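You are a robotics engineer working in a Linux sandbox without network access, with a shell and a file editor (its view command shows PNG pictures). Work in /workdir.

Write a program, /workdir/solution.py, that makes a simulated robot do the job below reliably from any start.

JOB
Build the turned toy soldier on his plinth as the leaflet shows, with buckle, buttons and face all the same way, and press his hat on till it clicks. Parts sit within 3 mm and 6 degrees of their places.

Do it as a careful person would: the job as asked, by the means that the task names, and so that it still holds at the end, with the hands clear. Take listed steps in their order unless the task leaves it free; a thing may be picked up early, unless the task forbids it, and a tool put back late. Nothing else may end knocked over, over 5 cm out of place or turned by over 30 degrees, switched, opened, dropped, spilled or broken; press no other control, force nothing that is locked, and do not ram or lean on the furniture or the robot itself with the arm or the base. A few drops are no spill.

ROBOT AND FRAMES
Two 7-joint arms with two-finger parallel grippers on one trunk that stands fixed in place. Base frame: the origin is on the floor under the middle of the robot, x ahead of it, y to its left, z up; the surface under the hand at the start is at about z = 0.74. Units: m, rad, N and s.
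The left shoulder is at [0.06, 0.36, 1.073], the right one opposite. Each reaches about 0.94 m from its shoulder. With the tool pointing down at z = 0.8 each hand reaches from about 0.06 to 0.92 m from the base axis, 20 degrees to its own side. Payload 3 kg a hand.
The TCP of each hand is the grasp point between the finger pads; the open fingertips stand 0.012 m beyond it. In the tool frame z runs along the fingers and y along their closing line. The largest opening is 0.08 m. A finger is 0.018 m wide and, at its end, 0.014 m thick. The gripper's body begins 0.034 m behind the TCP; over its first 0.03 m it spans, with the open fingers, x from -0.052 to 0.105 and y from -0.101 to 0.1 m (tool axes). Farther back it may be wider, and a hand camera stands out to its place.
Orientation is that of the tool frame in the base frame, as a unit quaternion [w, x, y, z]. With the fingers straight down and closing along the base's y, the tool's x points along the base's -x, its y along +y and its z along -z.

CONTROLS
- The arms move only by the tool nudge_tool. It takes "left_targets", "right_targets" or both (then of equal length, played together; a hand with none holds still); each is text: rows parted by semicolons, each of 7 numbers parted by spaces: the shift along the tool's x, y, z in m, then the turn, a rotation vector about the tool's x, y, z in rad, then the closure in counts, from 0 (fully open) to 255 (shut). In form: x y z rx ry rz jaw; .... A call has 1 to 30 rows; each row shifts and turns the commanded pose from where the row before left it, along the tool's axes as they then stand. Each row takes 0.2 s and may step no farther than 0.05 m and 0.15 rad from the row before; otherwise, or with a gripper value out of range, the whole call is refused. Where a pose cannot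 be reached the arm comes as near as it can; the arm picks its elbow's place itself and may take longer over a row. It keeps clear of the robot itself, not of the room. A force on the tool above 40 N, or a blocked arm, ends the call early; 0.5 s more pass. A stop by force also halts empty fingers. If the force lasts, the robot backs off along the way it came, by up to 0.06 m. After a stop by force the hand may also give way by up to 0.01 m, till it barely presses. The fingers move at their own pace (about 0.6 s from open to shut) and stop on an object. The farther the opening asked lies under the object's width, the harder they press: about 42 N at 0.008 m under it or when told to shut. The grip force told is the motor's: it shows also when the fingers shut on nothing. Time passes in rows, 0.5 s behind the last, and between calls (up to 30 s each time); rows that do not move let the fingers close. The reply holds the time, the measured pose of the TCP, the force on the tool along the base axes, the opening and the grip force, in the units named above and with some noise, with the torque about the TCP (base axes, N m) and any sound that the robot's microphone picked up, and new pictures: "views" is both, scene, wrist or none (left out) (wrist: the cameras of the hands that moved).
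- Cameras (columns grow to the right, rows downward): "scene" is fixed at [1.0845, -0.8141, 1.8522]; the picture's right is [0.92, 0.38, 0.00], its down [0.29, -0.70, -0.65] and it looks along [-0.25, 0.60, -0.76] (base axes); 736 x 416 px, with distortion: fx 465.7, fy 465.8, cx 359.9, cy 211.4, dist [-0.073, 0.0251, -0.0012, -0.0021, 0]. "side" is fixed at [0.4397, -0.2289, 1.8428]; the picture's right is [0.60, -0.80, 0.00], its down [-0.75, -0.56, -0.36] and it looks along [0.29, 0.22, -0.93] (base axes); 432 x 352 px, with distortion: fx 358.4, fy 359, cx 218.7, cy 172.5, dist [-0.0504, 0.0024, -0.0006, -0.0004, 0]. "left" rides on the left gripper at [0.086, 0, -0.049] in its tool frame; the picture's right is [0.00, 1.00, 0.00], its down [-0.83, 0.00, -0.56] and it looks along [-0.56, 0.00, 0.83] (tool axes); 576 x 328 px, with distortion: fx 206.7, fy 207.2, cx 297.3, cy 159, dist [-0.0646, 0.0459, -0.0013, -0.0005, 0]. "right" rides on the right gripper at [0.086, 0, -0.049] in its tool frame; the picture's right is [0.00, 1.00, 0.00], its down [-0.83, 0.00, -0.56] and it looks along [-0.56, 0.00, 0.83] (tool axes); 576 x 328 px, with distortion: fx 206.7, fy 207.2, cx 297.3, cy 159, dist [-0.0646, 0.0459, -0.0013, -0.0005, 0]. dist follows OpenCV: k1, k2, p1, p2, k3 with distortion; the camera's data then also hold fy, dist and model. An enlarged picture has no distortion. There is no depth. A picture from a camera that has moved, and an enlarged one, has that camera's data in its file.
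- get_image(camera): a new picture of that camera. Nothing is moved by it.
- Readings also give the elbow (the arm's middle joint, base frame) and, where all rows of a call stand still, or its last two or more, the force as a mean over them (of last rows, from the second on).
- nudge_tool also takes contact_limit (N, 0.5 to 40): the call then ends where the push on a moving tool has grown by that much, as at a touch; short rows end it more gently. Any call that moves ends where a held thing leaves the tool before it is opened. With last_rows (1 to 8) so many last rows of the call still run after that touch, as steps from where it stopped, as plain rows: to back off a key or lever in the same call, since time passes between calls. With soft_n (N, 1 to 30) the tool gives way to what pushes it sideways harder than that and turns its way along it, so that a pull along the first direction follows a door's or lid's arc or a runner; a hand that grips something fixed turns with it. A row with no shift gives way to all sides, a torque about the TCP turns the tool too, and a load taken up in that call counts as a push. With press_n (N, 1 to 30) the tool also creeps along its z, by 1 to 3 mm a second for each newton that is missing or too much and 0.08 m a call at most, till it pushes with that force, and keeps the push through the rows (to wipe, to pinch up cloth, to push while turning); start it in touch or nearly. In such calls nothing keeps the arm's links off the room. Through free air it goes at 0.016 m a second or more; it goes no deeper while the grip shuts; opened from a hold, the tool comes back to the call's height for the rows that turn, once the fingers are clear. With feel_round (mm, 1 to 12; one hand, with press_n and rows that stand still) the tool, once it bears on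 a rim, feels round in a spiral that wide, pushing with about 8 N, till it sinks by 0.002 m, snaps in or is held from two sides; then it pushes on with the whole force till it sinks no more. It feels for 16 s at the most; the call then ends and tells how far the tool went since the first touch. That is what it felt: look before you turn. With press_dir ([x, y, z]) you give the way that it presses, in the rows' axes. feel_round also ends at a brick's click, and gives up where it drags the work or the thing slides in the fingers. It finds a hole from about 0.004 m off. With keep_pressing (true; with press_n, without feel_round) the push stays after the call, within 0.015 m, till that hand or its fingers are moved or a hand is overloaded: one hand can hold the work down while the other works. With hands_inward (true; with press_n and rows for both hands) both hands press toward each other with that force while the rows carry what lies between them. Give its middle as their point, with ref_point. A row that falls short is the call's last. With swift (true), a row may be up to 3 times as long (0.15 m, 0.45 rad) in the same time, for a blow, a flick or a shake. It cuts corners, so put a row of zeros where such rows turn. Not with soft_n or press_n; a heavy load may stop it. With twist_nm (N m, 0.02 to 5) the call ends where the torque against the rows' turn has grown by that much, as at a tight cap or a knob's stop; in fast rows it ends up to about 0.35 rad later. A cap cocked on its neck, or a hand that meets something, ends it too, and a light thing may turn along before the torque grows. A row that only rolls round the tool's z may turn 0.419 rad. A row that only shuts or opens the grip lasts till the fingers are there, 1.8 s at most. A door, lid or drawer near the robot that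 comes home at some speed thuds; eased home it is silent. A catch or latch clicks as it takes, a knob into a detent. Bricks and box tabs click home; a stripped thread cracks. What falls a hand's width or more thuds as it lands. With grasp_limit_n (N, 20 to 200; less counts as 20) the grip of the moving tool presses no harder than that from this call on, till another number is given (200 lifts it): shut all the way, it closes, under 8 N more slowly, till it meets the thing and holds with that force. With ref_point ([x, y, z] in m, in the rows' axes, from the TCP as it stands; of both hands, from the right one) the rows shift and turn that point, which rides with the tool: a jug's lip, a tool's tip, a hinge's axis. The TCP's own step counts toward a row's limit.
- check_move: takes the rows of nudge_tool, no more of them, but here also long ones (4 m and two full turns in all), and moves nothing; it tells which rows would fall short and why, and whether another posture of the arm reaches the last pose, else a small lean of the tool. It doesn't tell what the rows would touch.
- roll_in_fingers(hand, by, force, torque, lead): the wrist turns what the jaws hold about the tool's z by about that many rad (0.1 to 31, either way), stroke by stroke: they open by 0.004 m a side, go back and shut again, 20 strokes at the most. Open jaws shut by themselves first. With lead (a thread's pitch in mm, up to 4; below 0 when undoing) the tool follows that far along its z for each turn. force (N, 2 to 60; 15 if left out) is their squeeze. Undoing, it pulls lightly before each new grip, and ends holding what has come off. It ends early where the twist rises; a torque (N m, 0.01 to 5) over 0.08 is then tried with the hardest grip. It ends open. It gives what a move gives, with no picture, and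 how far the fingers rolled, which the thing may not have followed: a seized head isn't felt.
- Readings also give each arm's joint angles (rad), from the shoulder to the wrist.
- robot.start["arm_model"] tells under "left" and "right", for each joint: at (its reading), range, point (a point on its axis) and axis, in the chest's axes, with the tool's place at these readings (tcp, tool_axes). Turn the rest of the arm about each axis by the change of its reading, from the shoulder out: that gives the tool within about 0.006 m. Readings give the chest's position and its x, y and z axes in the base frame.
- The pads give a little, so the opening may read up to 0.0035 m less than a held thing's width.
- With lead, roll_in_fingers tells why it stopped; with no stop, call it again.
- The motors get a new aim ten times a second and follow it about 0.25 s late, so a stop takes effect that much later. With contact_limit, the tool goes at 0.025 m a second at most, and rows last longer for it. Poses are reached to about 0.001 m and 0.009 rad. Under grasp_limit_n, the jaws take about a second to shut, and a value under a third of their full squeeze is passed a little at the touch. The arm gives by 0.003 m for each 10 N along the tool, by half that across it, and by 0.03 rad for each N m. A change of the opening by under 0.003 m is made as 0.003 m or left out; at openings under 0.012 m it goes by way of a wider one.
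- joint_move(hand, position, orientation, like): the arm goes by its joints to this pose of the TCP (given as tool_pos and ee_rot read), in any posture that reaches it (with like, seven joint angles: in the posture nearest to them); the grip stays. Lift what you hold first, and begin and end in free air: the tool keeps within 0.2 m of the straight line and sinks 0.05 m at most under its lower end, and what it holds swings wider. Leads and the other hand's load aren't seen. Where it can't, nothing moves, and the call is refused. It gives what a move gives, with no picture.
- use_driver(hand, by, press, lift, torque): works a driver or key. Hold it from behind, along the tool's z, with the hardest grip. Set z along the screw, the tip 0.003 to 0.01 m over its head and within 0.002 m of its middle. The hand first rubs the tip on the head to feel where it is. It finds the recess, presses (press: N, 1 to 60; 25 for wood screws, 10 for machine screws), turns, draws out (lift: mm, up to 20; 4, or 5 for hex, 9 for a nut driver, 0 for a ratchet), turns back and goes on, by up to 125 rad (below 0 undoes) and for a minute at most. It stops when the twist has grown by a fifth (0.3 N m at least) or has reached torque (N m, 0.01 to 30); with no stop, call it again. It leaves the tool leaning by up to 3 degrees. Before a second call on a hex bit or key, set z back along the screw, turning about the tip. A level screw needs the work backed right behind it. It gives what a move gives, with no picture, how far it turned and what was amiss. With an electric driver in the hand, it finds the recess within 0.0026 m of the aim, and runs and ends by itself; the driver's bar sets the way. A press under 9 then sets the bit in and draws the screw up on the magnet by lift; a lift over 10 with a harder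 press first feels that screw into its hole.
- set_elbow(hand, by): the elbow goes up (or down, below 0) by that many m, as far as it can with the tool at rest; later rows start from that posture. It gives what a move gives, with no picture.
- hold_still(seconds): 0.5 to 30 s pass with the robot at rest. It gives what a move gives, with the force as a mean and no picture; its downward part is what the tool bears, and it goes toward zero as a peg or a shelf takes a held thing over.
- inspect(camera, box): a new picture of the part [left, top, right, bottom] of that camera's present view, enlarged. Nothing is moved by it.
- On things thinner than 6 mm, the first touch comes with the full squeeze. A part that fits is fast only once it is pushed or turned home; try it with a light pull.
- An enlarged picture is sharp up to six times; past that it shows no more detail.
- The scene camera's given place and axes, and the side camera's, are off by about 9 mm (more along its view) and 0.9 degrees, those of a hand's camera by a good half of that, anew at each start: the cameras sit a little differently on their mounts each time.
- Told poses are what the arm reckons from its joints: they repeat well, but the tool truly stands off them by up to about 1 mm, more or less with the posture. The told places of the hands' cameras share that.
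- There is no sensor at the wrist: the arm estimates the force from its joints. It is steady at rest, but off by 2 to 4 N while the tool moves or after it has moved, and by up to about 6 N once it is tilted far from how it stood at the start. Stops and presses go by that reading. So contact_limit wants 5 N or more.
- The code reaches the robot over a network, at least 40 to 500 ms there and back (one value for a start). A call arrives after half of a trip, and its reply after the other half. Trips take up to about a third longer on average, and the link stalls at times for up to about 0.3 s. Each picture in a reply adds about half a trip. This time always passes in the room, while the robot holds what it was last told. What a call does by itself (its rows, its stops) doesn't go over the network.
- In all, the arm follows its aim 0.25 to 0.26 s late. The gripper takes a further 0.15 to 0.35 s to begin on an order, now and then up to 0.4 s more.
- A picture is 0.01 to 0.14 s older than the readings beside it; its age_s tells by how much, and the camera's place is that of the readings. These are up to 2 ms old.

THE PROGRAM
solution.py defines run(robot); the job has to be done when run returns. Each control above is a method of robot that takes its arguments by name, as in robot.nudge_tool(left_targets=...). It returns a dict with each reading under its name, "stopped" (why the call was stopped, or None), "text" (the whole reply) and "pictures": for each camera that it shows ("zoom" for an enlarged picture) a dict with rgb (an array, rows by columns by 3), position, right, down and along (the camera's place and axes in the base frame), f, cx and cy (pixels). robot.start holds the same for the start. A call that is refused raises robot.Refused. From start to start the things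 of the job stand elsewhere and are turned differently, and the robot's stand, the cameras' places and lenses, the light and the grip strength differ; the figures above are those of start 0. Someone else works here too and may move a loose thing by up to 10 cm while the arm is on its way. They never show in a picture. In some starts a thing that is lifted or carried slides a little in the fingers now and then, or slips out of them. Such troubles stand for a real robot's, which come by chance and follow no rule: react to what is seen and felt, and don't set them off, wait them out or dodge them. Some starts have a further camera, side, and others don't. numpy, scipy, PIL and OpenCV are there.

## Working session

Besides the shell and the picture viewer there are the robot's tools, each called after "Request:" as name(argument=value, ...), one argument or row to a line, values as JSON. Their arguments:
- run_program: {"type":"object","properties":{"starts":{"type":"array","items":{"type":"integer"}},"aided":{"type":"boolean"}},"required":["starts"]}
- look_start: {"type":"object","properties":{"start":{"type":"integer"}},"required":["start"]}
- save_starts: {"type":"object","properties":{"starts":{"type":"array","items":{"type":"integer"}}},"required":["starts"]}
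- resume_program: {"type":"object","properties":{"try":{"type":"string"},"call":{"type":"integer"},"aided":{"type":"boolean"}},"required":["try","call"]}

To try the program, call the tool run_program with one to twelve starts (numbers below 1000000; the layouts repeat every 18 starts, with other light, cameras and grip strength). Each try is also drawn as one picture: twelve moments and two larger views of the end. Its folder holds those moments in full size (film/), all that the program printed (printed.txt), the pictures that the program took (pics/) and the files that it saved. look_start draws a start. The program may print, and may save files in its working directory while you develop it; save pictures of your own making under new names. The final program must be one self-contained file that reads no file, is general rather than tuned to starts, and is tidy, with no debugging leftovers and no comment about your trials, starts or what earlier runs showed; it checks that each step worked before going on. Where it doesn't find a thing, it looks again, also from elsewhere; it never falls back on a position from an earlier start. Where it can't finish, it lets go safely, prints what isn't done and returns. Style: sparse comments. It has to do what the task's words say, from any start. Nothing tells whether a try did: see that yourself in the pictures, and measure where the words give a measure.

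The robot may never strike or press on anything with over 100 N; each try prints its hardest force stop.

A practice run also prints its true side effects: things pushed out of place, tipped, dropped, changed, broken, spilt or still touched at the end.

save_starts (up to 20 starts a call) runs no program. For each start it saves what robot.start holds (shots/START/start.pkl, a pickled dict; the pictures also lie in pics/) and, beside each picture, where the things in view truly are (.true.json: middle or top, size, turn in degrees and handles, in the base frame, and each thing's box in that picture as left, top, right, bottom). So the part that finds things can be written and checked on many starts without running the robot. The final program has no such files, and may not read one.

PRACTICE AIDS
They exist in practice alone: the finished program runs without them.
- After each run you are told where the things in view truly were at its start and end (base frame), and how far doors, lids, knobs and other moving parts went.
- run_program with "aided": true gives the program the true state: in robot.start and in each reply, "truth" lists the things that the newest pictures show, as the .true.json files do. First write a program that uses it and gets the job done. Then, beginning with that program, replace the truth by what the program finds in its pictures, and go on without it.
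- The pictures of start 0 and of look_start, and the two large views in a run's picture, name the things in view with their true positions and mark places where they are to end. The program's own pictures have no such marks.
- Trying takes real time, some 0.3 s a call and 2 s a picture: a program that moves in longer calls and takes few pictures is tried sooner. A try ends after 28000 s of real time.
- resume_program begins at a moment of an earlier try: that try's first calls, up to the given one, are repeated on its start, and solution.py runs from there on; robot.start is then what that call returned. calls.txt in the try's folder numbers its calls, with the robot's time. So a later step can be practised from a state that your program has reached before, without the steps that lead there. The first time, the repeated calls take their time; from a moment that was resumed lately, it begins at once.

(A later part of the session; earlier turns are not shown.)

Request:
run_program(
  starts=[5075,5088,5049,5014,5036,5028,5050,5046,5045,5094],
  aided=false,
)

```text
start 5075: the program ran to its end; ended at 1463 s after 827 calls; force stops 0; side effects: none; picture: runs/044_start5075/film.png
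truly, at the start (base frame, m): dowelled plinth middle [0.715, 0.008, 0.787], turned 101.0 degrees; boot middle [0.579, 0.307, 0.753], turned 98.0 degrees; trouser leg middle [0.842, 0.505, 0.757], turned -32.0 degrees; boot middle [0.72, 0.445, 0.762], turned -128.0 degrees; trouser leg middle [0.828, 0.416, 0.766], turned -92.0 degrees; coat skirt middle [0.741, 0.294, 0.768], turned 55.0 degrees; belt middle [0.645, 0.498, 0.749], turned -152.0 degrees; buttoned chest middle [0.83, 0.246, 0.774], turned -141.0 degrees; shoulder yoke middle [0.861, 0.364, 0.76], turned 5.0 degrees; arm middle [0.809, -0.168, 0.758], turned -31.0 degrees; arm middle [0.819, -0.109, 0.758], turned -78.0 degrees; painted head middle [0.577, -0.328, 0.765], turned -128.0 degrees; hat brim middle [0.682, -0.321, 0.759], turned -88.0 degrees; plume middle [0.721, -0.256, 0.768], turned 166.0 degrees; tall hat middle [0.791, -0.356, 0.766], turned -117.0 degrees; soldier head board middle [0.754, -0.234, 0.758], turned -88.0 degrees
truly, at the end (base frame, m): dowelled plinth middle [0.716, 0.009, 0.787], turned 101.0 degrees; boot middle [0.719, -0.004, 0.775], turned 17.0 degrees; trouser leg middle [0.714, 0.022, 0.805], turned -176.0 degrees; boot middle [0.714, 0.023, 0.775], turned -115.0 degrees; trouser leg middle [0.719, -0.004, 0.805], turned -169.0 degrees; coat skirt middle [0.716, 0.009, 0.841], turned 100.0 degrees; belt middle [0.716, 0.009, 0.844], turned -80.0 degrees; buttoned chest middle [0.716, 0.009, 0.874], turned -79.0 degrees; shoulder yoke middle [0.717, 0.009, 0.902], turned -80.0 degrees; arm middle [0.71, 0.045, 0.876], turned 158.0 degrees; arm middle [0.723, -0.026, 0.876], turned -164.0 degrees; painted head middle [0.717, 0.009, 0.925], turned -80.0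 degrees; hat brim middle [0.717, 0.009, 0.936], turned -48.0 degrees; plume middle [0.717, 0.009, 0.98], turned -141.0 degrees; tall hat middle [0.717, 0.009, 0.956], turned -78.0 degrees
Looking again: the arm has moved
done 14 clock 1463 real 2157 cpu 301 views 209

start 5088: the program ran to its end; ended at 1342 s after 878 calls; force stops 0; side effects: none; picture: runs/044_start5088/film.png
truly, at the start (base frame, m): dowelled plinth middle [0.637, 0.05, 0.787], turned 178.0 degrees; boot middle [0.77, 0.279, 0.762], turned 28.0 degrees; trouser leg middle [0.823, 0.504, 0.757], turned 168.0 degrees; boot middle [0.74, 0.424, 0.762], turned 109.0 degrees; trouser leg middle [0.719, 0.338, 0.766], turned -70.0 degrees; coat skirt middle [0.612, 0.316, 0.765], turned -85.0 degrees; belt middle [0.613, 0.504, 0.744], turned -90.0 degrees; buttoned chest middle [0.867, 0.223, 0.774], turned -169.0 degrees; shoulder yoke middle [0.73, 0.519, 0.751], turned -41.0 degrees; arm middle [0.918, -0.326, 0.749], turned -24.0 degrees; arm middle [0.89, -0.238, 0.754], turned 46.0 degrees; painted head middle [0.626, -0.124, 0.774], turned -139.0 degrees; hat brim middle [0.665, -0.293, 0.759], turned -90.0 degrees; plume middle [0.841, -0.328, 0.768], turned -120.0 degrees; tall hat middle [0.771, -0.364, 0.757], turned -157.0 degrees; soldier head board middle [0.74, -0.208, 0.758], turned -90.0 degrees
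truly, at the end (base frame, m): dowelled plinth middle [0.638, 0.05, 0.787], turned 177.0 degrees; boot middle [0.652, 0.049, 0.775], turned -174.0 degrees; trouser leg middle [0.624, 0.051, 0.805], turned 109.0 degrees; boot middle [0.625, 0.05, 0.775], turned 2.0 degrees; trouser leg middle [0.652, 0.049, 0.805], turned -114.0 degrees; coat skirt middle [0.638, 0.05, 0.841], turned -2.0 degrees; belt middle [0.639, 0.05, 0.844], turned -2.0 degrees; buttoned chest middle [0.638, 0.05, 0.874], turned -1.0 degrees; shoulder yoke middle [0.639, 0.05, 0.902], turned -3.0 degrees; arm middle [0.675, 0.049, 0.876], turned -131.0 degrees; arm middle [0.603, 0.052, 0.876], turned 28.0 degrees; painted head middle [0.639, 0.05, 0.925], turned -2.0 degrees; hat brim middle [0.639, 0.05, 0.936], turned -82.0 degrees; plume middle [0.639, 0.05, 0.98], turned -62.0 degrees; tall hat middle [0.639, 0.05, 0.956], turned -170.0 degrees
Looking again: the leg is not where it was
done 14 clock 1342 real 2014 cpu 239 views 215

start 5049: the program ran to its end; ended at 1297 s after 814 calls; force stops 0; side effects: none; picture: runs/044_start5049/film.png
truly, at the start (base frame, m): dowelled plinth middle [0.76, 0.068, 0.787], turned -28.0 degrees; boot middle [0.578, 0.413, 0.753], turned 68.0 degrees; trouser leg middle [0.632, 0.453, 0.766], turned -15.0 degrees; boot middle [0.714, 0.383, 0.762], turned 45.0 degrees; trouser leg middle [0.787, 0.507, 0.757], turned -113.0 degrees; coat skirt middle [0.75, 0.245, 0.768], turned 139.0 degrees; belt middle [0.648, 0.375, 0.753], turned 113.0 degrees; buttoned chest middle [0.863, 0.234, 0.774], turned 139.0 degrees; shoulder yoke middle [0.866, 0.388, 0.76], turned -59.0 degrees; arm middle [0.925, -0.215, 0.748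], turned -160.0 degrees; arm middle [0.788, -0.072, 0.748], turned -72.0 degrees; painted head middle [0.633, -0.274, 0.774], turned 122.0 degrees; hat brim middle [0.661, -0.341, 0.759], turned -81.0 degrees; plume middle [0.737, -0.349, 0.768], turned -150.0 degrees; tall hat middle [0.745, -0.249, 0.766], turned 54.0 degrees; soldier head board middle [0.721, -0.245, 0.758], turned -81.0 degrees
truly, at the end (base frame, m): dowelled plinth middle [0.76, 0.068, 0.787], turned -27.0 degrees; boot middle [0.748, 0.074, 0.775], turned -66.0 degrees; trouser leg middle [0.771, 0.062, 0.805], turned -66.0 degrees; boot middle [0.771, 0.062, 0.775], turned 111.0 degrees; trouser leg middle [0.747, 0.074, 0.805], turned -94.0 degrees; coat skirt middle [0.76, 0.067, 0.841], turned 153.0 degrees; belt middle [0.76, 0.068, 0.844], turned -27.0 degrees; buttoned chest middle [0.76, 0.068, 0.874], turned -28.0 degrees; shoulder yoke middle [0.759, 0.068, 0.902], turned -28.0 degrees; arm middle [0.727, 0.085, 0.876], turned 113.0 degrees; arm middle [0.792, 0.051, 0.876], turned -19.0 degrees; painted head middle [0.759, 0.068, 0.925], turned -28.0 degrees; hat brim middle [0.759, 0.068, 0.936], turned 11.0 degrees; plume middle [0.759, 0.068, 0.98], turned -73.0 degrees; tall hat middle [0.759, 0.068, 0.956], turned 104.0 degrees
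done 14 clock 1297 real 2115 cpu 255 views 196

start 5014: the program ran to its end; ended at 1264 s after 808 calls; force stops 0; side effects: none; picture: runs/044_start5014/film.png
truly, at the start (base frame, m): dowelled plinth middle [0.746, -0.128, 0.787], turned -30.0 degrees; boot middle [0.572, 0.048, 0.753], turned 124.0 degrees; trouser leg middle [0.618, 0.226, 0.766], turned 74.0 degrees; boot middle [0.798, 0.322, 0.753], turned -86.0 degrees; trouser leg middle [0.714, 0.303, 0.757], turned -109.0 degrees; coat skirt middle [0.651, 0.095, 0.768], turned 91.0 degrees; belt middle [0.713, 0.222, 0.753], turned -94.0 degrees; buttoned chest middle [0.881, 0.033, 0.772], turned 56.0 degrees; shoulder yoke middle [0.831, 0.177, 0.76], turned 72.0 degrees; arm middle [0.919, -0.393, 0.753], turned -82.0 degrees; arm middle [0.9, -0.5, 0.749], turned 178.0 degrees; painted head middle [0.58, -0.34, 0.765], turned -172.0 degrees; hat brim middle [0.674, -0.513, 0.759], turned -91.0 degrees; plume middle [0.702, -0.417, 0.768], turned -10.0 degrees; tall hat middle [0.747, -0.574, 0.763], turned 161.0 degrees; soldier body board middle [0.74, 0.153, 0.744], turned -90.0 degrees
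truly, at the end (base frame, m): dowelled plinth middle [0.745, -0.127, 0.787], turned -31.0 degrees; boot middle [0.757, -0.133, 0.775], turned -54.0 degrees; trouser leg middle [0.757, -0.134, 0.805], turned 59.0 degrees; boot middle [0.733, -0.12, 0.775], turned -173.0 degrees; trouser leg middle [0.734, -0.12, 0.805], turned 160.0 degrees; coat skirt middle [0.746, -0.127, 0.841], turned 150.0 degrees; belt middle [0.746, -0.126, 0.844], turned -30.0 degrees; buttoned chest middle [0.746, -0.127, 0.874], turned -30.0 degrees; shoulder yoke middle [0.746, -0.127, 0.902], turned -31.0 degrees; arm middle [0.777, -0.146, 0.876], turned 179.0 degrees; arm middle [0.715, -0.108, 0.876], turned 73.0 degrees; painted head middle [0.745, -0.127, 0.925], turned -31.0 degrees; hat brim middle [0.745, -0.128, 0.936], turned -53.0 degrees; plume middle [0.745, -0.128, 0.98], turned 35.0 degrees; tall hat middle [0.745, -0.127, 0.956], turned -169.0 degrees
done 14 clock 1264 real 1897 cpu 234 views 189

start 5036: the program ran to its end; ended at 1357 s after 940 calls; force stops 0; side effects: none; picture: runs/044_start5036/film.png
truly, at the start (base frame, m): dowelled plinth middle [0.703, 0.0, 0.787], turned -109.0 degrees; boot middle [0.612, 0.113, 0.753], turned 117.0 degrees; trouser leg middle [0.66, 0.363, 0.766], turned -84.0 degrees; boot middle [0.632, 0.286, 0.762], turned 171.0 degrees; trouser leg middle [0.726, 0.392, 0.766], turned -116.0 degrees; coat skirt middle [0.73, 0.131, 0.765], turned 112.0 degrees; belt middle [0.699, 0.264, 0.753], turned 33.0 degrees; buttoned chest middle [0.867, 0.188, 0.774], turned -80.0 degrees; shoulder yoke middle [0.858, 0.291, 0.76], turned 30.0 degrees; arm middle [0.844, -0.193, 0.757], turned 80.0 degrees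; arm middle [0.923, -0.423, 0.752], turned 75.0 degrees; painted head middle [0.57, -0.163, 0.765], turned 152.0 degrees; hat brim middle [0.675, -0.393, 0.759], turned -94.0 degrees; plume middle [0.757, -0.368, 0.768], turned -131.0 degrees; tall hat middle [0.7, -0.322, 0.766], turned 168.0 degrees; soldier head board middle [0.756, -0.314, 0.758], turned -94.0 degrees
truly, at the end (base frame, m): dowelled plinth middle [0.701, 0.0, 0.787], turned -109.0 degrees; boot middle [0.696, -0.013, 0.775], turned 66.0 degrees; trouser leg middle [0.697, -0.013, 0.805], turned -58.0 degrees; boot middle [0.705, 0.012, 0.775], turned -99.0 degrees; trouser leg middle [0.705, 0.012, 0.805], turned -122.0 degrees; coat skirt middle [0.701, 0.0, 0.841], turned 72.0 degrees; belt middle [0.701, 0.0, 0.844], turned 72.0 degrees; buttoned chest middle [0.702, 0.0, 0.874], turned -108.0 degrees; shoulder yoke middle [0.701, 0.0, 0.902], turned 72.0 degrees; arm middle [0.712, 0.034, 0.876], turned 88.0 degrees; arm middle [0.69, -0.036, 0.876], turned -159.0 degrees; painted head middle [0.701, -0.001, 0.925], turned -108.0 degrees; hat brim middle [0.701, 0.0, 0.936], turned -82.0 degrees; plume middle [0.701, 0.0, 0.98], turned -113.0 degrees; tall hat middle [0.701, -0.001, 0.956], turned 179.0 degrees
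Looking again: the part has slipped out of the fingers
Looking again: the part has slipped out of the fingers
done 14 clock 1357 real 2149 cpu 280 views 230

start 5028: the program ran to its end; ended at 1300 s after 841 calls; force stops 0; side effects: none; picture: runs/044_start5028/film.png
truly, at the start (base frame, m): dowelled plinth middle [0.73, -0.081, 0.787], turned 126.0 degrees; boot middle [0.577, 0.147, 0.751], turned 94.0 degrees; trouser leg middle [0.774, 0.28, 0.766], turned 35.0 degrees; boot middle [0.645, 0.356, 0.753], turned -74.0 degrees; trouser leg middle [0.859, 0.244, 0.766], turned 1.0 degrees; coat skirt middle [0.652, 0.083, 0.768], turned -60.0 degrees; belt middle [0.743, 0.359, 0.744], turned 114.0 degrees; buttoned chest middle [0.862, 0.057, 0.77], turned -111.0 degrees; shoulder yoke middle [0.869, 0.341, 0.758], turned 94.0 degrees; arm middle [0.785, -0.256, 0.758], turned -150.0 degrees; arm middle [0.873, -0.246, 0.758], turned -178.0 degrees; painted head middle [0.686, -0.314, 0.774], turned -88.0 degrees; hat brim middle [0.683, -0.437, 0.759], turned -86.0 degrees; plume middle [0.709, -0.511, 0.759], turned -72.0 degrees; tall hat middle [0.755, -0.395, 0.766], turned 136.0 degrees; soldier body board middle [0.74, 0.203, 0.744], turned -90.0 degrees
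truly, at the end (base frame, m): dowelled plinth middle [0.73, -0.08, 0.787], turned 126.0 degrees; boot middle [0.738, -0.091, 0.775], turned -2.0 degrees; trouser leg middle [0.722, -0.07, 0.805], turned -100.0 degrees; boot middle [0.722, -0.069, 0.775], turned 119.0 degrees; trouser leg middle [0.738, -0.091, 0.805], turned -58.0 degrees; coat skirt middle [0.73, -0.081, 0.841], turned -55.0 degrees; belt middle [0.73, -0.08, 0.844], turned -55.0 degrees; buttoned chest middle [0.731, -0.08, 0.874], turned -55.0 degrees; shoulder yoke middle [0.73, -0.081, 0.902], turned 125.0 degrees; arm middle [0.751, -0.111, 0.876], turned -173.0 degrees; arm middle [0.71, -0.051, 0.876], turned 86.0 degrees; painted head middle [0.73, -0.081, 0.925], turned -56.0 degrees; hat brim middle [0.73, -0.081, 0.936], turned -36.0 degrees; plume middle [0.73, -0.081, 0.98], turned -7.0 degrees; tall hat middle [0.73, -0.081, 0.956], turned 159.0 degrees
Looking again: the part has slipped out of the fingers
done 14 clock 1300 real 2100 cpu 248 views 207

start 5050: the program ran to its end; ended at 1588 s after 851 calls; force stops 0; side effects: none; picture: runs/044_start5050/film.png
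truly, at the start (base frame, m): dowelled plinth middle [0.746, -0.128, 0.787], turned -30.0 degrees; boot middle [0.572, 0.048, 0.753], turned 124.0 degrees; trouser leg middle [0.618, 0.226, 0.766], turned 74.0 degrees; boot middle [0.798, 0.322, 0.753], turned -86.0 degrees; trouser leg middle [0.714, 0.303, 0.757], turned -109.0 degrees; coat skirt middle [0.651, 0.095, 0.768], turned 91.0 degrees; belt middle [0.713, 0.222, 0.753], turned -94.0 degrees; buttoned chest middle [0.881, 0.033, 0.772], turned 56.0 degrees; shoulder yoke middle [0.831, 0.177, 0.76], turned 72.0 degrees; arm middle [0.919, -0.393, 0.753], turned -82.0 degrees; arm middle [0.9, -0.5, 0.749], turned 178.0 degrees; painted head middle [0.58, -0.34, 0.765], turned -172.0 degrees; hat brim middle [0.674, -0.513, 0.759], turned -91.0 degrees; plume middle [0.702, -0.417, 0.768], turned -10.0 degrees; tall hat middle [0.747, -0.574, 0.763], turned 161.0 degrees; soldier body board middle [0.74, 0.153, 0.744], turned -90.0 degrees
truly, at the end (base frame, m): dowelled plinth middle [0.746, -0.129, 0.787], turned -31.0 degrees; boot middle [0.758, -0.136, 0.775], turned -95.0 degrees; trouser leg middle [0.758, -0.136, 0.805], turned 38.0 degrees; boot middle [0.735, -0.122, 0.775], turned 143.0 degrees; trouser leg middle [0.735, -0.123, 0.805], turned 149.0 degrees; coat skirt middle [0.746, -0.129, 0.841], turned 150.0 degrees; belt middle [0.746, -0.129, 0.844], turned -29.0 degrees; buttoned chest middle [0.746, -0.129, 0.874], turned -29.0 degrees; shoulder yoke middle [0.746, -0.129, 0.902], turned 151.0 degrees; arm middle [0.778, -0.147, 0.876], turned 179.0 degrees; arm middle [0.715, -0.112, 0.876], turned 74.0 degrees; painted head middle [0.747, -0.13, 0.925], turned -29.0 degrees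; hat brim middle [0.747, -0.129, 0.936], turned -51.0 degrees; plume middle [0.746, -0.13, 0.98], turned -10.0 degrees; tall hat middle [0.747, -0.13, 0.956], turned -166.0 degrees
Looking again: the part has slipped out of the fingers
done 14 clock 1588 real 2218 cpu 254 views 205

start 5046: the program ran to its end; ended at 1093 s after 763 calls; force stops 0; side effects: none; picture: runs/044_start5046/film.png
truly, at the start (base frame, m): dowelled plinth middle [0.73, -0.081, 0.787], turned 126.0 degrees; boot middle [0.577, 0.147, 0.751], turned 94.0 degrees; trouser leg middle [0.774, 0.28, 0.766], turned 35.0 degrees; boot middle [0.644, 0.356, 0.753], turned -74.0 degrees; trouser leg middle [0.859, 0.244, 0.766], turned 1.0 degrees; coat skirt middle [0.652, 0.083, 0.768], turned -60.0 degrees; belt middle [0.743, 0.359, 0.744], turned 114.0 degrees; buttoned chest middle [0.862, 0.057, 0.77], turned -111.0 degrees; shoulder yoke middle [0.869, 0.341, 0.758], turned 94.0 degrees; arm middle [0.785, -0.256, 0.758], turned -150.0 degrees; arm middle [0.873, -0.246, 0.758], turned -178.0 degrees; painted head middle [0.687, -0.314, 0.774], turned -88.0 degrees; hat brim middle [0.683, -0.437, 0.759], turned -86.0 degrees; plume middle [0.71, -0.51, 0.759], turned -72.0 degrees; tall hat middle [0.755, -0.395, 0.766], turned 136.0 degrees; soldier body board middle [0.74, 0.203, 0.744], turned -90.0 degrees
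truly, at the end (base frame, m): dowelled plinth middle [0.729, -0.082, 0.787], turned 127.0 degrees; boot middle [0.737, -0.092, 0.775], turned 180.0 degrees; trouser leg middle [0.721, -0.071, 0.805], turned -61.0 degrees; boot middle [0.721, -0.071, 0.775], turned 121.0 degrees; trouser leg middle [0.737, -0.093, 0.805], turned -45.0 degrees; coat skirt middle [0.729, -0.082, 0.841], turned -53.0 degrees; belt middle [0.73, -0.081, 0.844], turned -52.0 degrees; buttoned chest middle [0.73, -0.081, 0.874], turned -53.0 degrees; shoulder yoke middle [0.73, -0.081, 0.902], turned 127.0 degrees; arm middle [0.753, -0.11, 0.876], turned -160.0 degrees; arm middle [0.709, -0.053, 0.876], turned 15.0 degrees; painted head middle [0.731, -0.081, 0.925], turned -52.0 degrees; hat brim middle [0.731, -0.081, 0.936], turned -16.0 degrees; plume middle [0.731, -0.081, 0.98], turned -16.0 degrees; tall hat middle [0.731, -0.081, 0.956], turned 162.0 degrees
done 14 clock 1093 real 1777 cpu 228 views 187

start 5045: the program ran to its end; ended at 1509 s after 934 calls; force stops 0; side effects: none; picture: runs/044_start5045/film.png
truly, at the start (base frame, m): dowelled plinth middle [0.707, -0.02, 0.787], turned 158.0 degrees; boot middle [0.574, 0.195, 0.753], turned -12.0 degrees; trouser leg middle [0.861, 0.303, 0.766], turned -107.0 degrees; boot middle [0.624, 0.337, 0.762], turned 93.0 degrees; trouser leg middle [0.635, 0.397, 0.757], turned -94.0 degrees; coat skirt middle [0.6, 0.115, 0.765], turned 114.0 degrees; belt middle [0.758, 0.323, 0.753], turned -118.0 degrees; buttoned chest middle [0.827, 0.196, 0.774], turned 3.0 degrees; shoulder yoke middle [0.864, 0.399, 0.751], turned -153.0 degrees; arm middle [0.889, -0.33, 0.755], turned -79.0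 degrees; arm middle [0.897, -0.371, 0.753], turned -122.0 degrees; painted head middle [0.566, -0.2, 0.765], turned 33.0 degrees; hat brim middle [0.674, -0.39, 0.759], turned -88.0 degrees; plume middle [0.787, -0.43, 0.768], turned 28.0 degrees; tall hat middle [0.787, -0.298, 0.766], turned 169.0 degrees; soldier head board middle [0.746, -0.303, 0.758], turned -88.0 degrees
truly, at the end (base frame, m): dowelled plinth middle [0.705, -0.019, 0.787], turned 159.0 degrees; boot middle [0.718, -0.024, 0.775], turned 1.0 degrees; trouser leg middle [0.717, -0.023, 0.805], turned 3.0 degrees; boot middle [0.692, -0.014, 0.775], turned -54.0 degrees; trouser leg middle [0.692, -0.014, 0.805], turned -138.0 degrees; coat skirt middle [0.704, -0.019, 0.841], turned 159.0 degrees; belt middle [0.705, -0.019, 0.844], turned -21.0 degrees; buttoned chest middle [0.705, -0.019, 0.874], turned -22.0 degrees; shoulder yoke middle [0.705, -0.019, 0.902], turned 157.0 degrees; arm middle [0.671, -0.006, 0.876], turned -134.0 degrees; arm middle [0.739, -0.033, 0.876], turned -177.0 degrees; painted head middle [0.705, -0.019, 0.925], turned -22.0 degrees; hat brim middle [0.704, -0.02, 0.936], turned -76.0 degrees; plume middle [0.705, -0.019, 0.98], turned -144.0 degrees; tall hat middle [0.705, -0.019, 0.956], turned -169.0 degrees
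Looking again: the leg is no longer between the fingers
Looking again: the plume has slid in the fingers
done 14 clock 1509 real 2171 cpu 289 views 239

start 5094: the program ran to its end; ended at 1302 s after 853 calls; force stops 0; side effects: none; picture: runs/044_start5094/film.png
truly, at the start (base frame, m): dowelled plinth middle [0.694, 0.064, 0.787], turned 148.0 degrees; boot middle [0.618, 0.276, 0.762], turned -117.0 degrees; trouser leg middle [0.615, 0.342, 0.766], turned 70.0 degrees; boot middle [0.633, 0.473, 0.753], turned 121.0 degrees; trouser leg middle [0.82, 0.458, 0.751], turned 0.0 degrees; coat skirt middle [0.747, 0.203, 0.768], turned -88.0 degrees; belt middle [0.759, 0.39, 0.753], turned -120.0 degrees; buttoned chest middle [0.889, 0.418, 0.77], turned 75.0 degrees; shoulder yoke middle [0.734, 0.46, 0.751], turned -169.0 degrees; arm middle [0.895, -0.366, 0.749], turned 145.0 degrees; arm middle [0.795, -0.172, 0.758], turned -146.0 degrees; painted head middle [0.652, -0.212, 0.774], turned 152.0 degrees; hat brim middle [0.657, -0.343, 0.759], turned -93.0 degrees; plume middle [0.82, -0.3, 0.768], turned 102.0 degrees; tall hat middle [0.757, -0.383, 0.766], turned 172.0 degrees; soldier head board middle [0.736, -0.261, 0.758], turned -93.0 degrees
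truly, at the end (base frame, m): dowelled plinth middle [0.691, 0.064, 0.787], turned 147.0 degrees; boot middle [0.702, 0.057, 0.775], turned -75.0 degrees; trouser leg middle [0.702, 0.057, 0.805], turned 6.0 degrees; boot middle [0.68, 0.071, 0.775], turned -114.0 degrees; trouser leg middle [0.68, 0.071, 0.805], turned -174.0 degrees; coat skirt middle [0.692, 0.064, 0.841], turned 147.0 degrees; belt middle [0.692, 0.064, 0.844], turned -33.0 degrees; buttoned chest middle [0.692, 0.064, 0.874], turned -33.0 degrees; shoulder yoke middle [0.692, 0.064, 0.902], turned 147.0 degrees; arm middle [0.661, 0.084, 0.876], turned -171.0 degrees; arm middle [0.723, 0.044, 0.876], turned -159.0 degrees; painted head middle [0.691, 0.064, 0.925], turned -34.0 degrees; hat brim middle [0.691, 0.063, 0.936], turned -24.0 degrees; plume middle [0.691, 0.064, 0.98], turned -131.0 degrees; tall hat middle [0.691, 0.064, 0.956], turned -158.0 degrees
Looking again: the part has slipped out of the fingers
done 14 clock 1302 real 1992 cpu 238 views 211
```

```bash
cd /workdir; ls; wc -l src/*.py; cat runs/044_start5036/printed.txt | head -50; cut -c1-260 runs/044_start5036/log.txt | head -150
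```

```text
F1.pkl
P1.pkl
S1.pkl
__pycache__
ba.py
bak
base.py
dbg.py
dev.py
ed.py
f0.py
f1.py
fs.py
ft.py
ident0.py
ident1.py
k0.py
leg.py
log.txt
lv.py
mk.sh
mont.py
mounts.pkl
ortho.py
pd.py
pics
pm.py
pm2.py
pt.py
pt2.py
r1.py
rs.py
runs
shapes0.py
shots
show1.py
sm.sh
solution.py
src
start0
t1.py
t10.py
t11.py
t12.py
t13.py
t133.py
t14.py
t15.py
t16.py
t17.py
t18.py
t19.py
t2.py
t20.py
t3.py
t4.py
t5.py
t6.py
t7.py
t8.py
t9.py
t_depth.py
t_scan.py
tab.py
v
   214 src/a_geom.py
   118 src/b_const.py
   238 src/c_vision.py
    48 src/d_kin.py
   135 src/e1_room.py
   229 src/e2_find.py
   316 src/f_hand.py
   303 src/g_plan.py
   570 src/h_job.py
  2171 total
Looking again: the part has slipped out of the fingers
Looking again: the part has slipped out of the fingers
done 14 clock 1357 real 2149 cpu 280 views 230
   0.0 regain
   0.0 free_hands
   2.1 prepare
   6.5 calibrate
  10.9   open 16 -> 16.2
  18.7 calibrate
  23.0   open 16 -> 15.4
  26.6 survey
  26.6 scan
  41.6 find_plinth
  41.6 take_stock
  41.6   wall 0.6280000000000013 
      leaflet 0.83 [1013.4  -29.4  864.3] tilt 0 
      body board 0.64 [752.  273.  744.1] tilt 0 
      head board 0.70 [ 757.1 -314.6  757.7] tilt 0 
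      plinth 1.00 [702.8   0.5 786.9] tilt 0 
      chest 0.67 [868.2 188.1 772.1] tilt 1 
      skirt 0.57 [730.1 132.6 762.4] tilt 9 
      yoke 0.91 [858.  291.3 759.5] tilt 0 
      hat 0.71 [ 703.5 -322.6  759. ] tilt 1 
      brim 0.83 [ 676.  -394.8  757. ] tilt 8 
      belt 0.78 [698.6 264.3 752.3] tilt 1 
      head 0.65 [ 571.4 -161.9  765.6] tilt 0 
      arm 0.77 [ 845.5 -192.5  757.3] tilt 85 
      arm 0.56 [ 932.3 -426.   746.7] tilt 85 
      boot 0.44 [631.8 286.9 760.3] tilt 0 
      boot 0.43 [611.6 113.8 751.4] tilt 1 
      leg 0.72 [659.3 363.8 765.7] tilt 0 
      plume 0.69 [ 758.7 -369.1  767.5] tilt 1 
      leg 0.68 [727.2 393.4 761.3] tilt 1
  41.6 do_step boot
  41.6 study boot
  74.9   pin 0 boot [22] 0.44 [610.5 113.8 752.8] tilt 0.1 yaw -13.6
  81.8   pin 1 boot [22, 23] 0.49 [611.  113.9 752.5] tilt 0.1 yaw 15.1
  81.8 PLAN left boot cost 0.30 rough False w 24 open 31 toolz [0.16, 0.62, -0.77] -> [0.48, 0.43, -0.77] end [698.5 -12.3 762.3]
  81.8 grasp boot
  86.3   open 31 -> 31.4
  86.3   route 2 0.3s False [[608.0, 111.0, 820.0], [584.0, 90.0, 843.0], [602.0, 81.0, 803.0]]
  91.1   measure 2 boot [24] 0.98 d [ 0.  -0.  -0.4] r [-0. -0.  0.]
  91.1   measure 3 boot [24] 0.98 d [ 0. -0. -0.] r [-0. -0.  0.]
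  93.3   glide {'step': 0.005, 'contact_limit': 9} tcp [607.  100.  779.4] miss d [-0.2  0.4 -0.1] r [ 0.1 -0.1 -0.1] F [-2.4  1.8  0.8] w 31.4
  94.1   homed [-0.1  0.5  0.2] F [-2.5  1.6  0.5]
  95.6   glide {'step': 0.003, 'contact_limit': 7} tcp [609.8 108.  768.9] miss d [0.1 0.3 0.3] r [ 0.2 -0.2 -0. ] F [-0.2  0.9  0.7] w 31.4
  97.4   glide {'step': 0.0012, 'contact_limit': 7} tcp [610.3 111.4 764.5] miss d [-0.1 -0.3  0.7] r [ 0.1 -0.1 -0.1] F [-0.6  0.3  0.5] w 31.4
  98.5   measure 4 boot [24, 25] 0.96 d [-0.   0.2 -0.1] r [-0.3  0.  -0. ]
  98.5   measure 5 boot [25] 0.95 d [-0.   0.2  0.1] r [-0.1  0.  -0. ]
  99.8   open 0 -> 23.5
 102.6 build_in boot
 103.6   held 6 boot [26] 0.96 d [ 0.4 -0.  -0.2] r [ 0.1 -0.2  0. ]
 103.6   route 3 0.2s True [[610.0, 111.0, 793.0], [610.0, 111.0, 833.0], [627.0, 86.0, 890.0], [696.0, -14.0, 875.0]]
 107.1 locate_guide boot
 112.9   measure 7 soldier [27, 28] 0.73 d [-0.8 -0.2 -0.1] r [-0.1  0.1 -0. ]
 112.9   measure 8 soldier [27, 28] 0.73 d [0. 0. 0.] r [-0.   0.1 -0. ]
 116.9   held 9 boot [29] 0.92 d [-1.6  0.1 -0.9] r [-0.4  1.2 -0.4]
 116.9 start_on boot
 119.9   homed [ 0.  -0.  -0.6] F [0.2 0.3 1.5]
 122.1   glide {'step': 0.001, 'contact_limit': 6} tcp [696.9 -13.2 853. ] miss d [-0.1 -0.3 -0.3] r [0.  0.1 0.2] F [0.7 0.1 2.3] w 22.1
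 122.1 push_home boot
 129.8   glide {'step': 0.002, 'contact_limit': 8} tcp [695.4 -13.9 788.5] miss d [-1.6 -1.   0.6] r [0.  0.1 0.2] F [0.  1.6 0.7] w 22.1
 130.8   held 10 boot [30] 0.89 d [ 0.  -0.1  0. ] r [0.3 0.  0.2]
 130.8   seat error boot 1.6 1.9 0.4
 130.8 let_go
 132.2   open 31 -> 31.9
 135.1 check_seat boot boot
 136.4   route 2 0.4s False [[672.0, -36.0, 827.0], [685.0, -18.0, 916.0], [693.0, -6.0, 842.0]]
 140.6   measure 11 soldier [31, 32] 0.78 d [-1.4 -0.6  0.6] r [ 0.  -0.1 -0.8]
 140.6   measure 12 boot [31] 0.88 d [ 0.5 -1.  -0.2] r [-0.1 -0.1  0.2]
 140.6   seat error boot 0.5 -0.2 0.2
 140.6 do_step boot
 140.6 study boot
 144.4   pin 13 boot [33] 0.56 [631.3 286.8 761.3] tilt 0.1 yaw -1.8
 151.3   pin 14 boot [33, 34] 0.61 [631.3 286.6 761.2] tilt 0.1 yaw -3.7
 151.3 PLAN left boot cost 0.28 rough False w 24 open 31 toolz [-0.61, 0.21, -0.77] -> [-0.21, -0.61, -0.76] end [705.   12.4 762.9]
 151.3 grasp boot
 155.2   open 31 -> 31.1
 160.0   measure 15 boot [35] 0.98 d [0.  0.  0.4] r [-0.  0. -0.]
 160.0   measure 16 boot [35] 0.98 d [ 0. -0.  0.] r [-0.  0.  0.]
 161.9   glide {'step': 0.005, 'contact_limit': 9} tcp [644.9 281.9 788.2] miss d [-0.5  0.  -0.3] r [ 0.1  0.1 -0.1] F [ 1.2  0.2 -0.4] w 31.1
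 164.2   homed [0.3 0.  0.2] F [ 0.3 -0.1 -0.5]
 165.7   glide {'step': 0.003, 'contact_limit': 7} tcp [636.1 284.6 777.4] miss d [-0.3  0.  -0. ] r [ 0.2  0.1 -0.1] F [ 1.6 -0.7  1.1] w 31.1
 167.3   glide {'step': 0.0012, 'contact_limit': 7} tcp [633.7 285.9 772.8] miss d [ 0.2 -0.1 -0.4] r [ 0.1  0.1 -0.1] F [1.3 0.  1.5] w 31.1
 168.3   measure 17 boot [35, 36] 0.96 d [ 0. -0.  0.] r [-0.1 -0.5  0. ]
 168.3   measure 18 boot [36] 0.93 d [-0.1  0.   0. ] r [ 0.  -0.1  0. ]
 169.7   open 0 -> 23.0
 172.4 build_in boot
 173.5   held 19 boot [37] 0.92 d [ 0.3  0.  -0.4] r [0.1 0.1 0.1]
 173.5   route 2 0.3s True [[634.0, 286.0, 804.0], [691.0, 69.0, 890.0], [706.0, 15.0, 874.0]]
 177.2 locate_guide boot
 183.2   measure 20 soldier [38, 39] 0.75 d [-0.1  0.2 -0.2] r [ 0.1 -0.  -1.3]
 183.2   measure 21 soldier [38, 39] 0.72 d [0.1 0.1 0. ] r [0.1 0.  1.2]
 187.2   held 22 boot [40] 0.93 d [-0.2 -0.  -0.1] r [-0.1 -0.7  0. ]
 187.2 start_on boot
 188.3   homed [-0.1  0.3  0.3] F [ 0.1 -2.7  2.3]
 190.7   glide {'step': 0.001, 'contact_limit': 6} tcp [706.   15.3 852. ] miss d [ 0.1  0.5 -0. ] r [-0.  -0.2  0.2] F [-0.4 -2.1  3.6] w 23.0
 190.7 push_home boot
 198.4   glide {'step': 0.002, 'contact_limit': 8} tcp [705.3  14.6 786.5] miss d [-0.6 -0.2 -0.4] r [-0.  -0.2  0.2] F [-0.6 -1.2  2.6] w 23.0
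 199.4   held 23 boot [41] 0.90 d [0.2 0.  0. ] r [0.1 0.4 0.1]
 199.4   seat error boot 1.3 0.7 0.5
 199.4 let_go
 201.1   open 31 -> 31.1
 203.8 check_seat boot boot
 205.1   route 2 0.8s False [[717.0, 45.0, 825.0], [701.0, 19.0, 922.0], [701.0, 19.0, 842.0]]
 210.9   measure 24 soldier [42, 43] 0.76 d [-0.9 -0.1 -0.1] r [-0.  -0.1 -1. ]
 210.9   measure 25 boot [42] 0.88 d [-0.4  0.  -0.2] r [-0.2  0.1 -1.1]
 210.9   seat error boot 0.4 -0.2 0.3
 210.9 do_step leg
 210.9 study leg
 215.2   pin 26 leg [44] 0.63 [659.  363.7 765.5] tilt 0.2 yaw -0.8
 223.0   pin 27 leg [44, 45] 0.61 [659.1 363.6 765.4] tilt 0.1 yaw -0.8
 223.0 PLAN left leg cost 0.14 rough False w 23 open 30 toolz [-0.0, -0.0, -1.0] -> [0.0, 0.0, -1.0] end [695.2 -12.9 788.7]
 223.0 grasp leg
 226.0   open 30 -> 30.0
 227.9   measure 28 leg [46] 0.72 d [-0.  -0.1 -0.2] r [ 0.1  0.1 -0. ]
 227.9   measure 29 leg [46] 0.72 d [ 0. -0.  0.] r [ 0.  0. -0.]
 230.0   glide {'step': 0.005, 'contact_limit': 9} tcp [659.2 363.7 788.8] miss d [0.2 0.1 0.4] r [-0.1 -0.2 -0.1] F [-0.7 -0.6  1. ] w 30.0
 230.8   homed [0.1 0.1 0.2] F [-0.9 -0.7  0.9]
 232.4   glide {'step': 0.003, 'contact_limit': 7} tcp [659.1 363.8 774.8] miss d [0.2 0.3 0.7] r [-0.1 -0.2 -0.1] F [-0.2  0.3  0.7] w 30.0
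 234.1   glide {'step': 0.0012, 'contact_limit': 7} tcp [659.4 363.9 768.2] miss d [0.6 0.6 0.5] r [-0.1 -0.2 -0.1] F [-0.1 -0.2  1.3] w 30.0
 235.2   measure 30 leg [46, 47] 0.76 d [ 0.1  0.1 -0.1] r [-0.  0. -0.]
 235.2   measure 31 leg [47] 0.80 d [ 0.1  0.1 -0. ] r [-0.  0. -0.]
 236.5   open 0 -> 22.1
 239.3 build_in leg
 240.3   held 32 leg [48] 0.81 d [ 0.4  0.  -0.5] r [ 0.3 -0.1 -0. ]
 240.3   route 2 0.3s True [[660.0, 363.0, 798.0], [667.0, 288.0, 892.0], [695.0, -13.0, 869.0]]
 245.2 locate_guide leg
 251.9   measure 33 soldier [49, 50] 0.76 d [-0.3 -0.1 -0.7] r [-0. -0.  1.]
 251.9   measure 34 soldier [49, 50] 0.68 d [0.3 0.2 0.3] r [-0.1  0.1  0.2]
 255.8   held 35 leg [51] 0.81 d [ 0.  0. -0.] r [-0.2 -0.   0. ]
 255.8 start_on leg
 257.5   homed [ 0.2  0.2 -0.4] F [-1.   0.6  1. ]
 259.7   glide {'step': 0.001, 'contact_limit': 6} tcp [695.5 -12.4 848. ] miss d [0.4 0.8 0.2] r [-0.2 -0.3  0.2] F [-0.2  0.2  1.5] w 22.1
 259.7 push_home leg
 264.3   glide {'step': 0.002, 'contact_limit': 8} tcp [695.5 -12.8 807.8] miss d [ 0.4  0.4 -0. ] r [-0.2 -0.3  0.2] F [-0.9  0.6  1.2] w 22.1
 265.3   held 36 leg [52] 0.89 d [ 0. -0.  0.] r [-0.   0.1 -0. ]
 265.3   seat error leg 0.5 1.4 0.4
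 265.3 let_go
 266.9   open 30 -> 30.2
 269.8 check_seat leg leg
 273.4   measure 37 soldier [53, 54] 0.77 d [ 0.1 -0.3  0.3] r [-0.   0.  -0.1]
 273.4   measure 38 leg [53] 0.67 d [0.5 0.5 0.3] r [ 0.2 -1.2  0.3]
 273.4   seat error leg 1.6 0.3 1.2
 273.4 do_step leg
 273.4 study leg
 277.9   pin 39 leg [55] 0.37 [725.4 392.6 765.1] tilt 0.3 yaw 1.4
 285.3   pin 40 leg [55, 56] 0.56 [725.1 392.6 764.9] tilt 0.1 yaw 1.6
 285.3 PLAN left leg cost 0.08 rough False w 23 open 30 toolz [-0.0, -0.0, -1.0] -> [-0.0, -0.0, -1.0] end [704.5  12.3 788.5]
 285.3 grasp leg
 288.7   open 30 -> 30.0
 290.6   measure 41 leg [57] 0.76 d [-0.3 -0.2  0. ] r [ 0.1 -0.   0. ]
 290.6   measure 42 leg [57] 0.76 d [-0. -0.  0.] r [ 0. -0. -0.]
```

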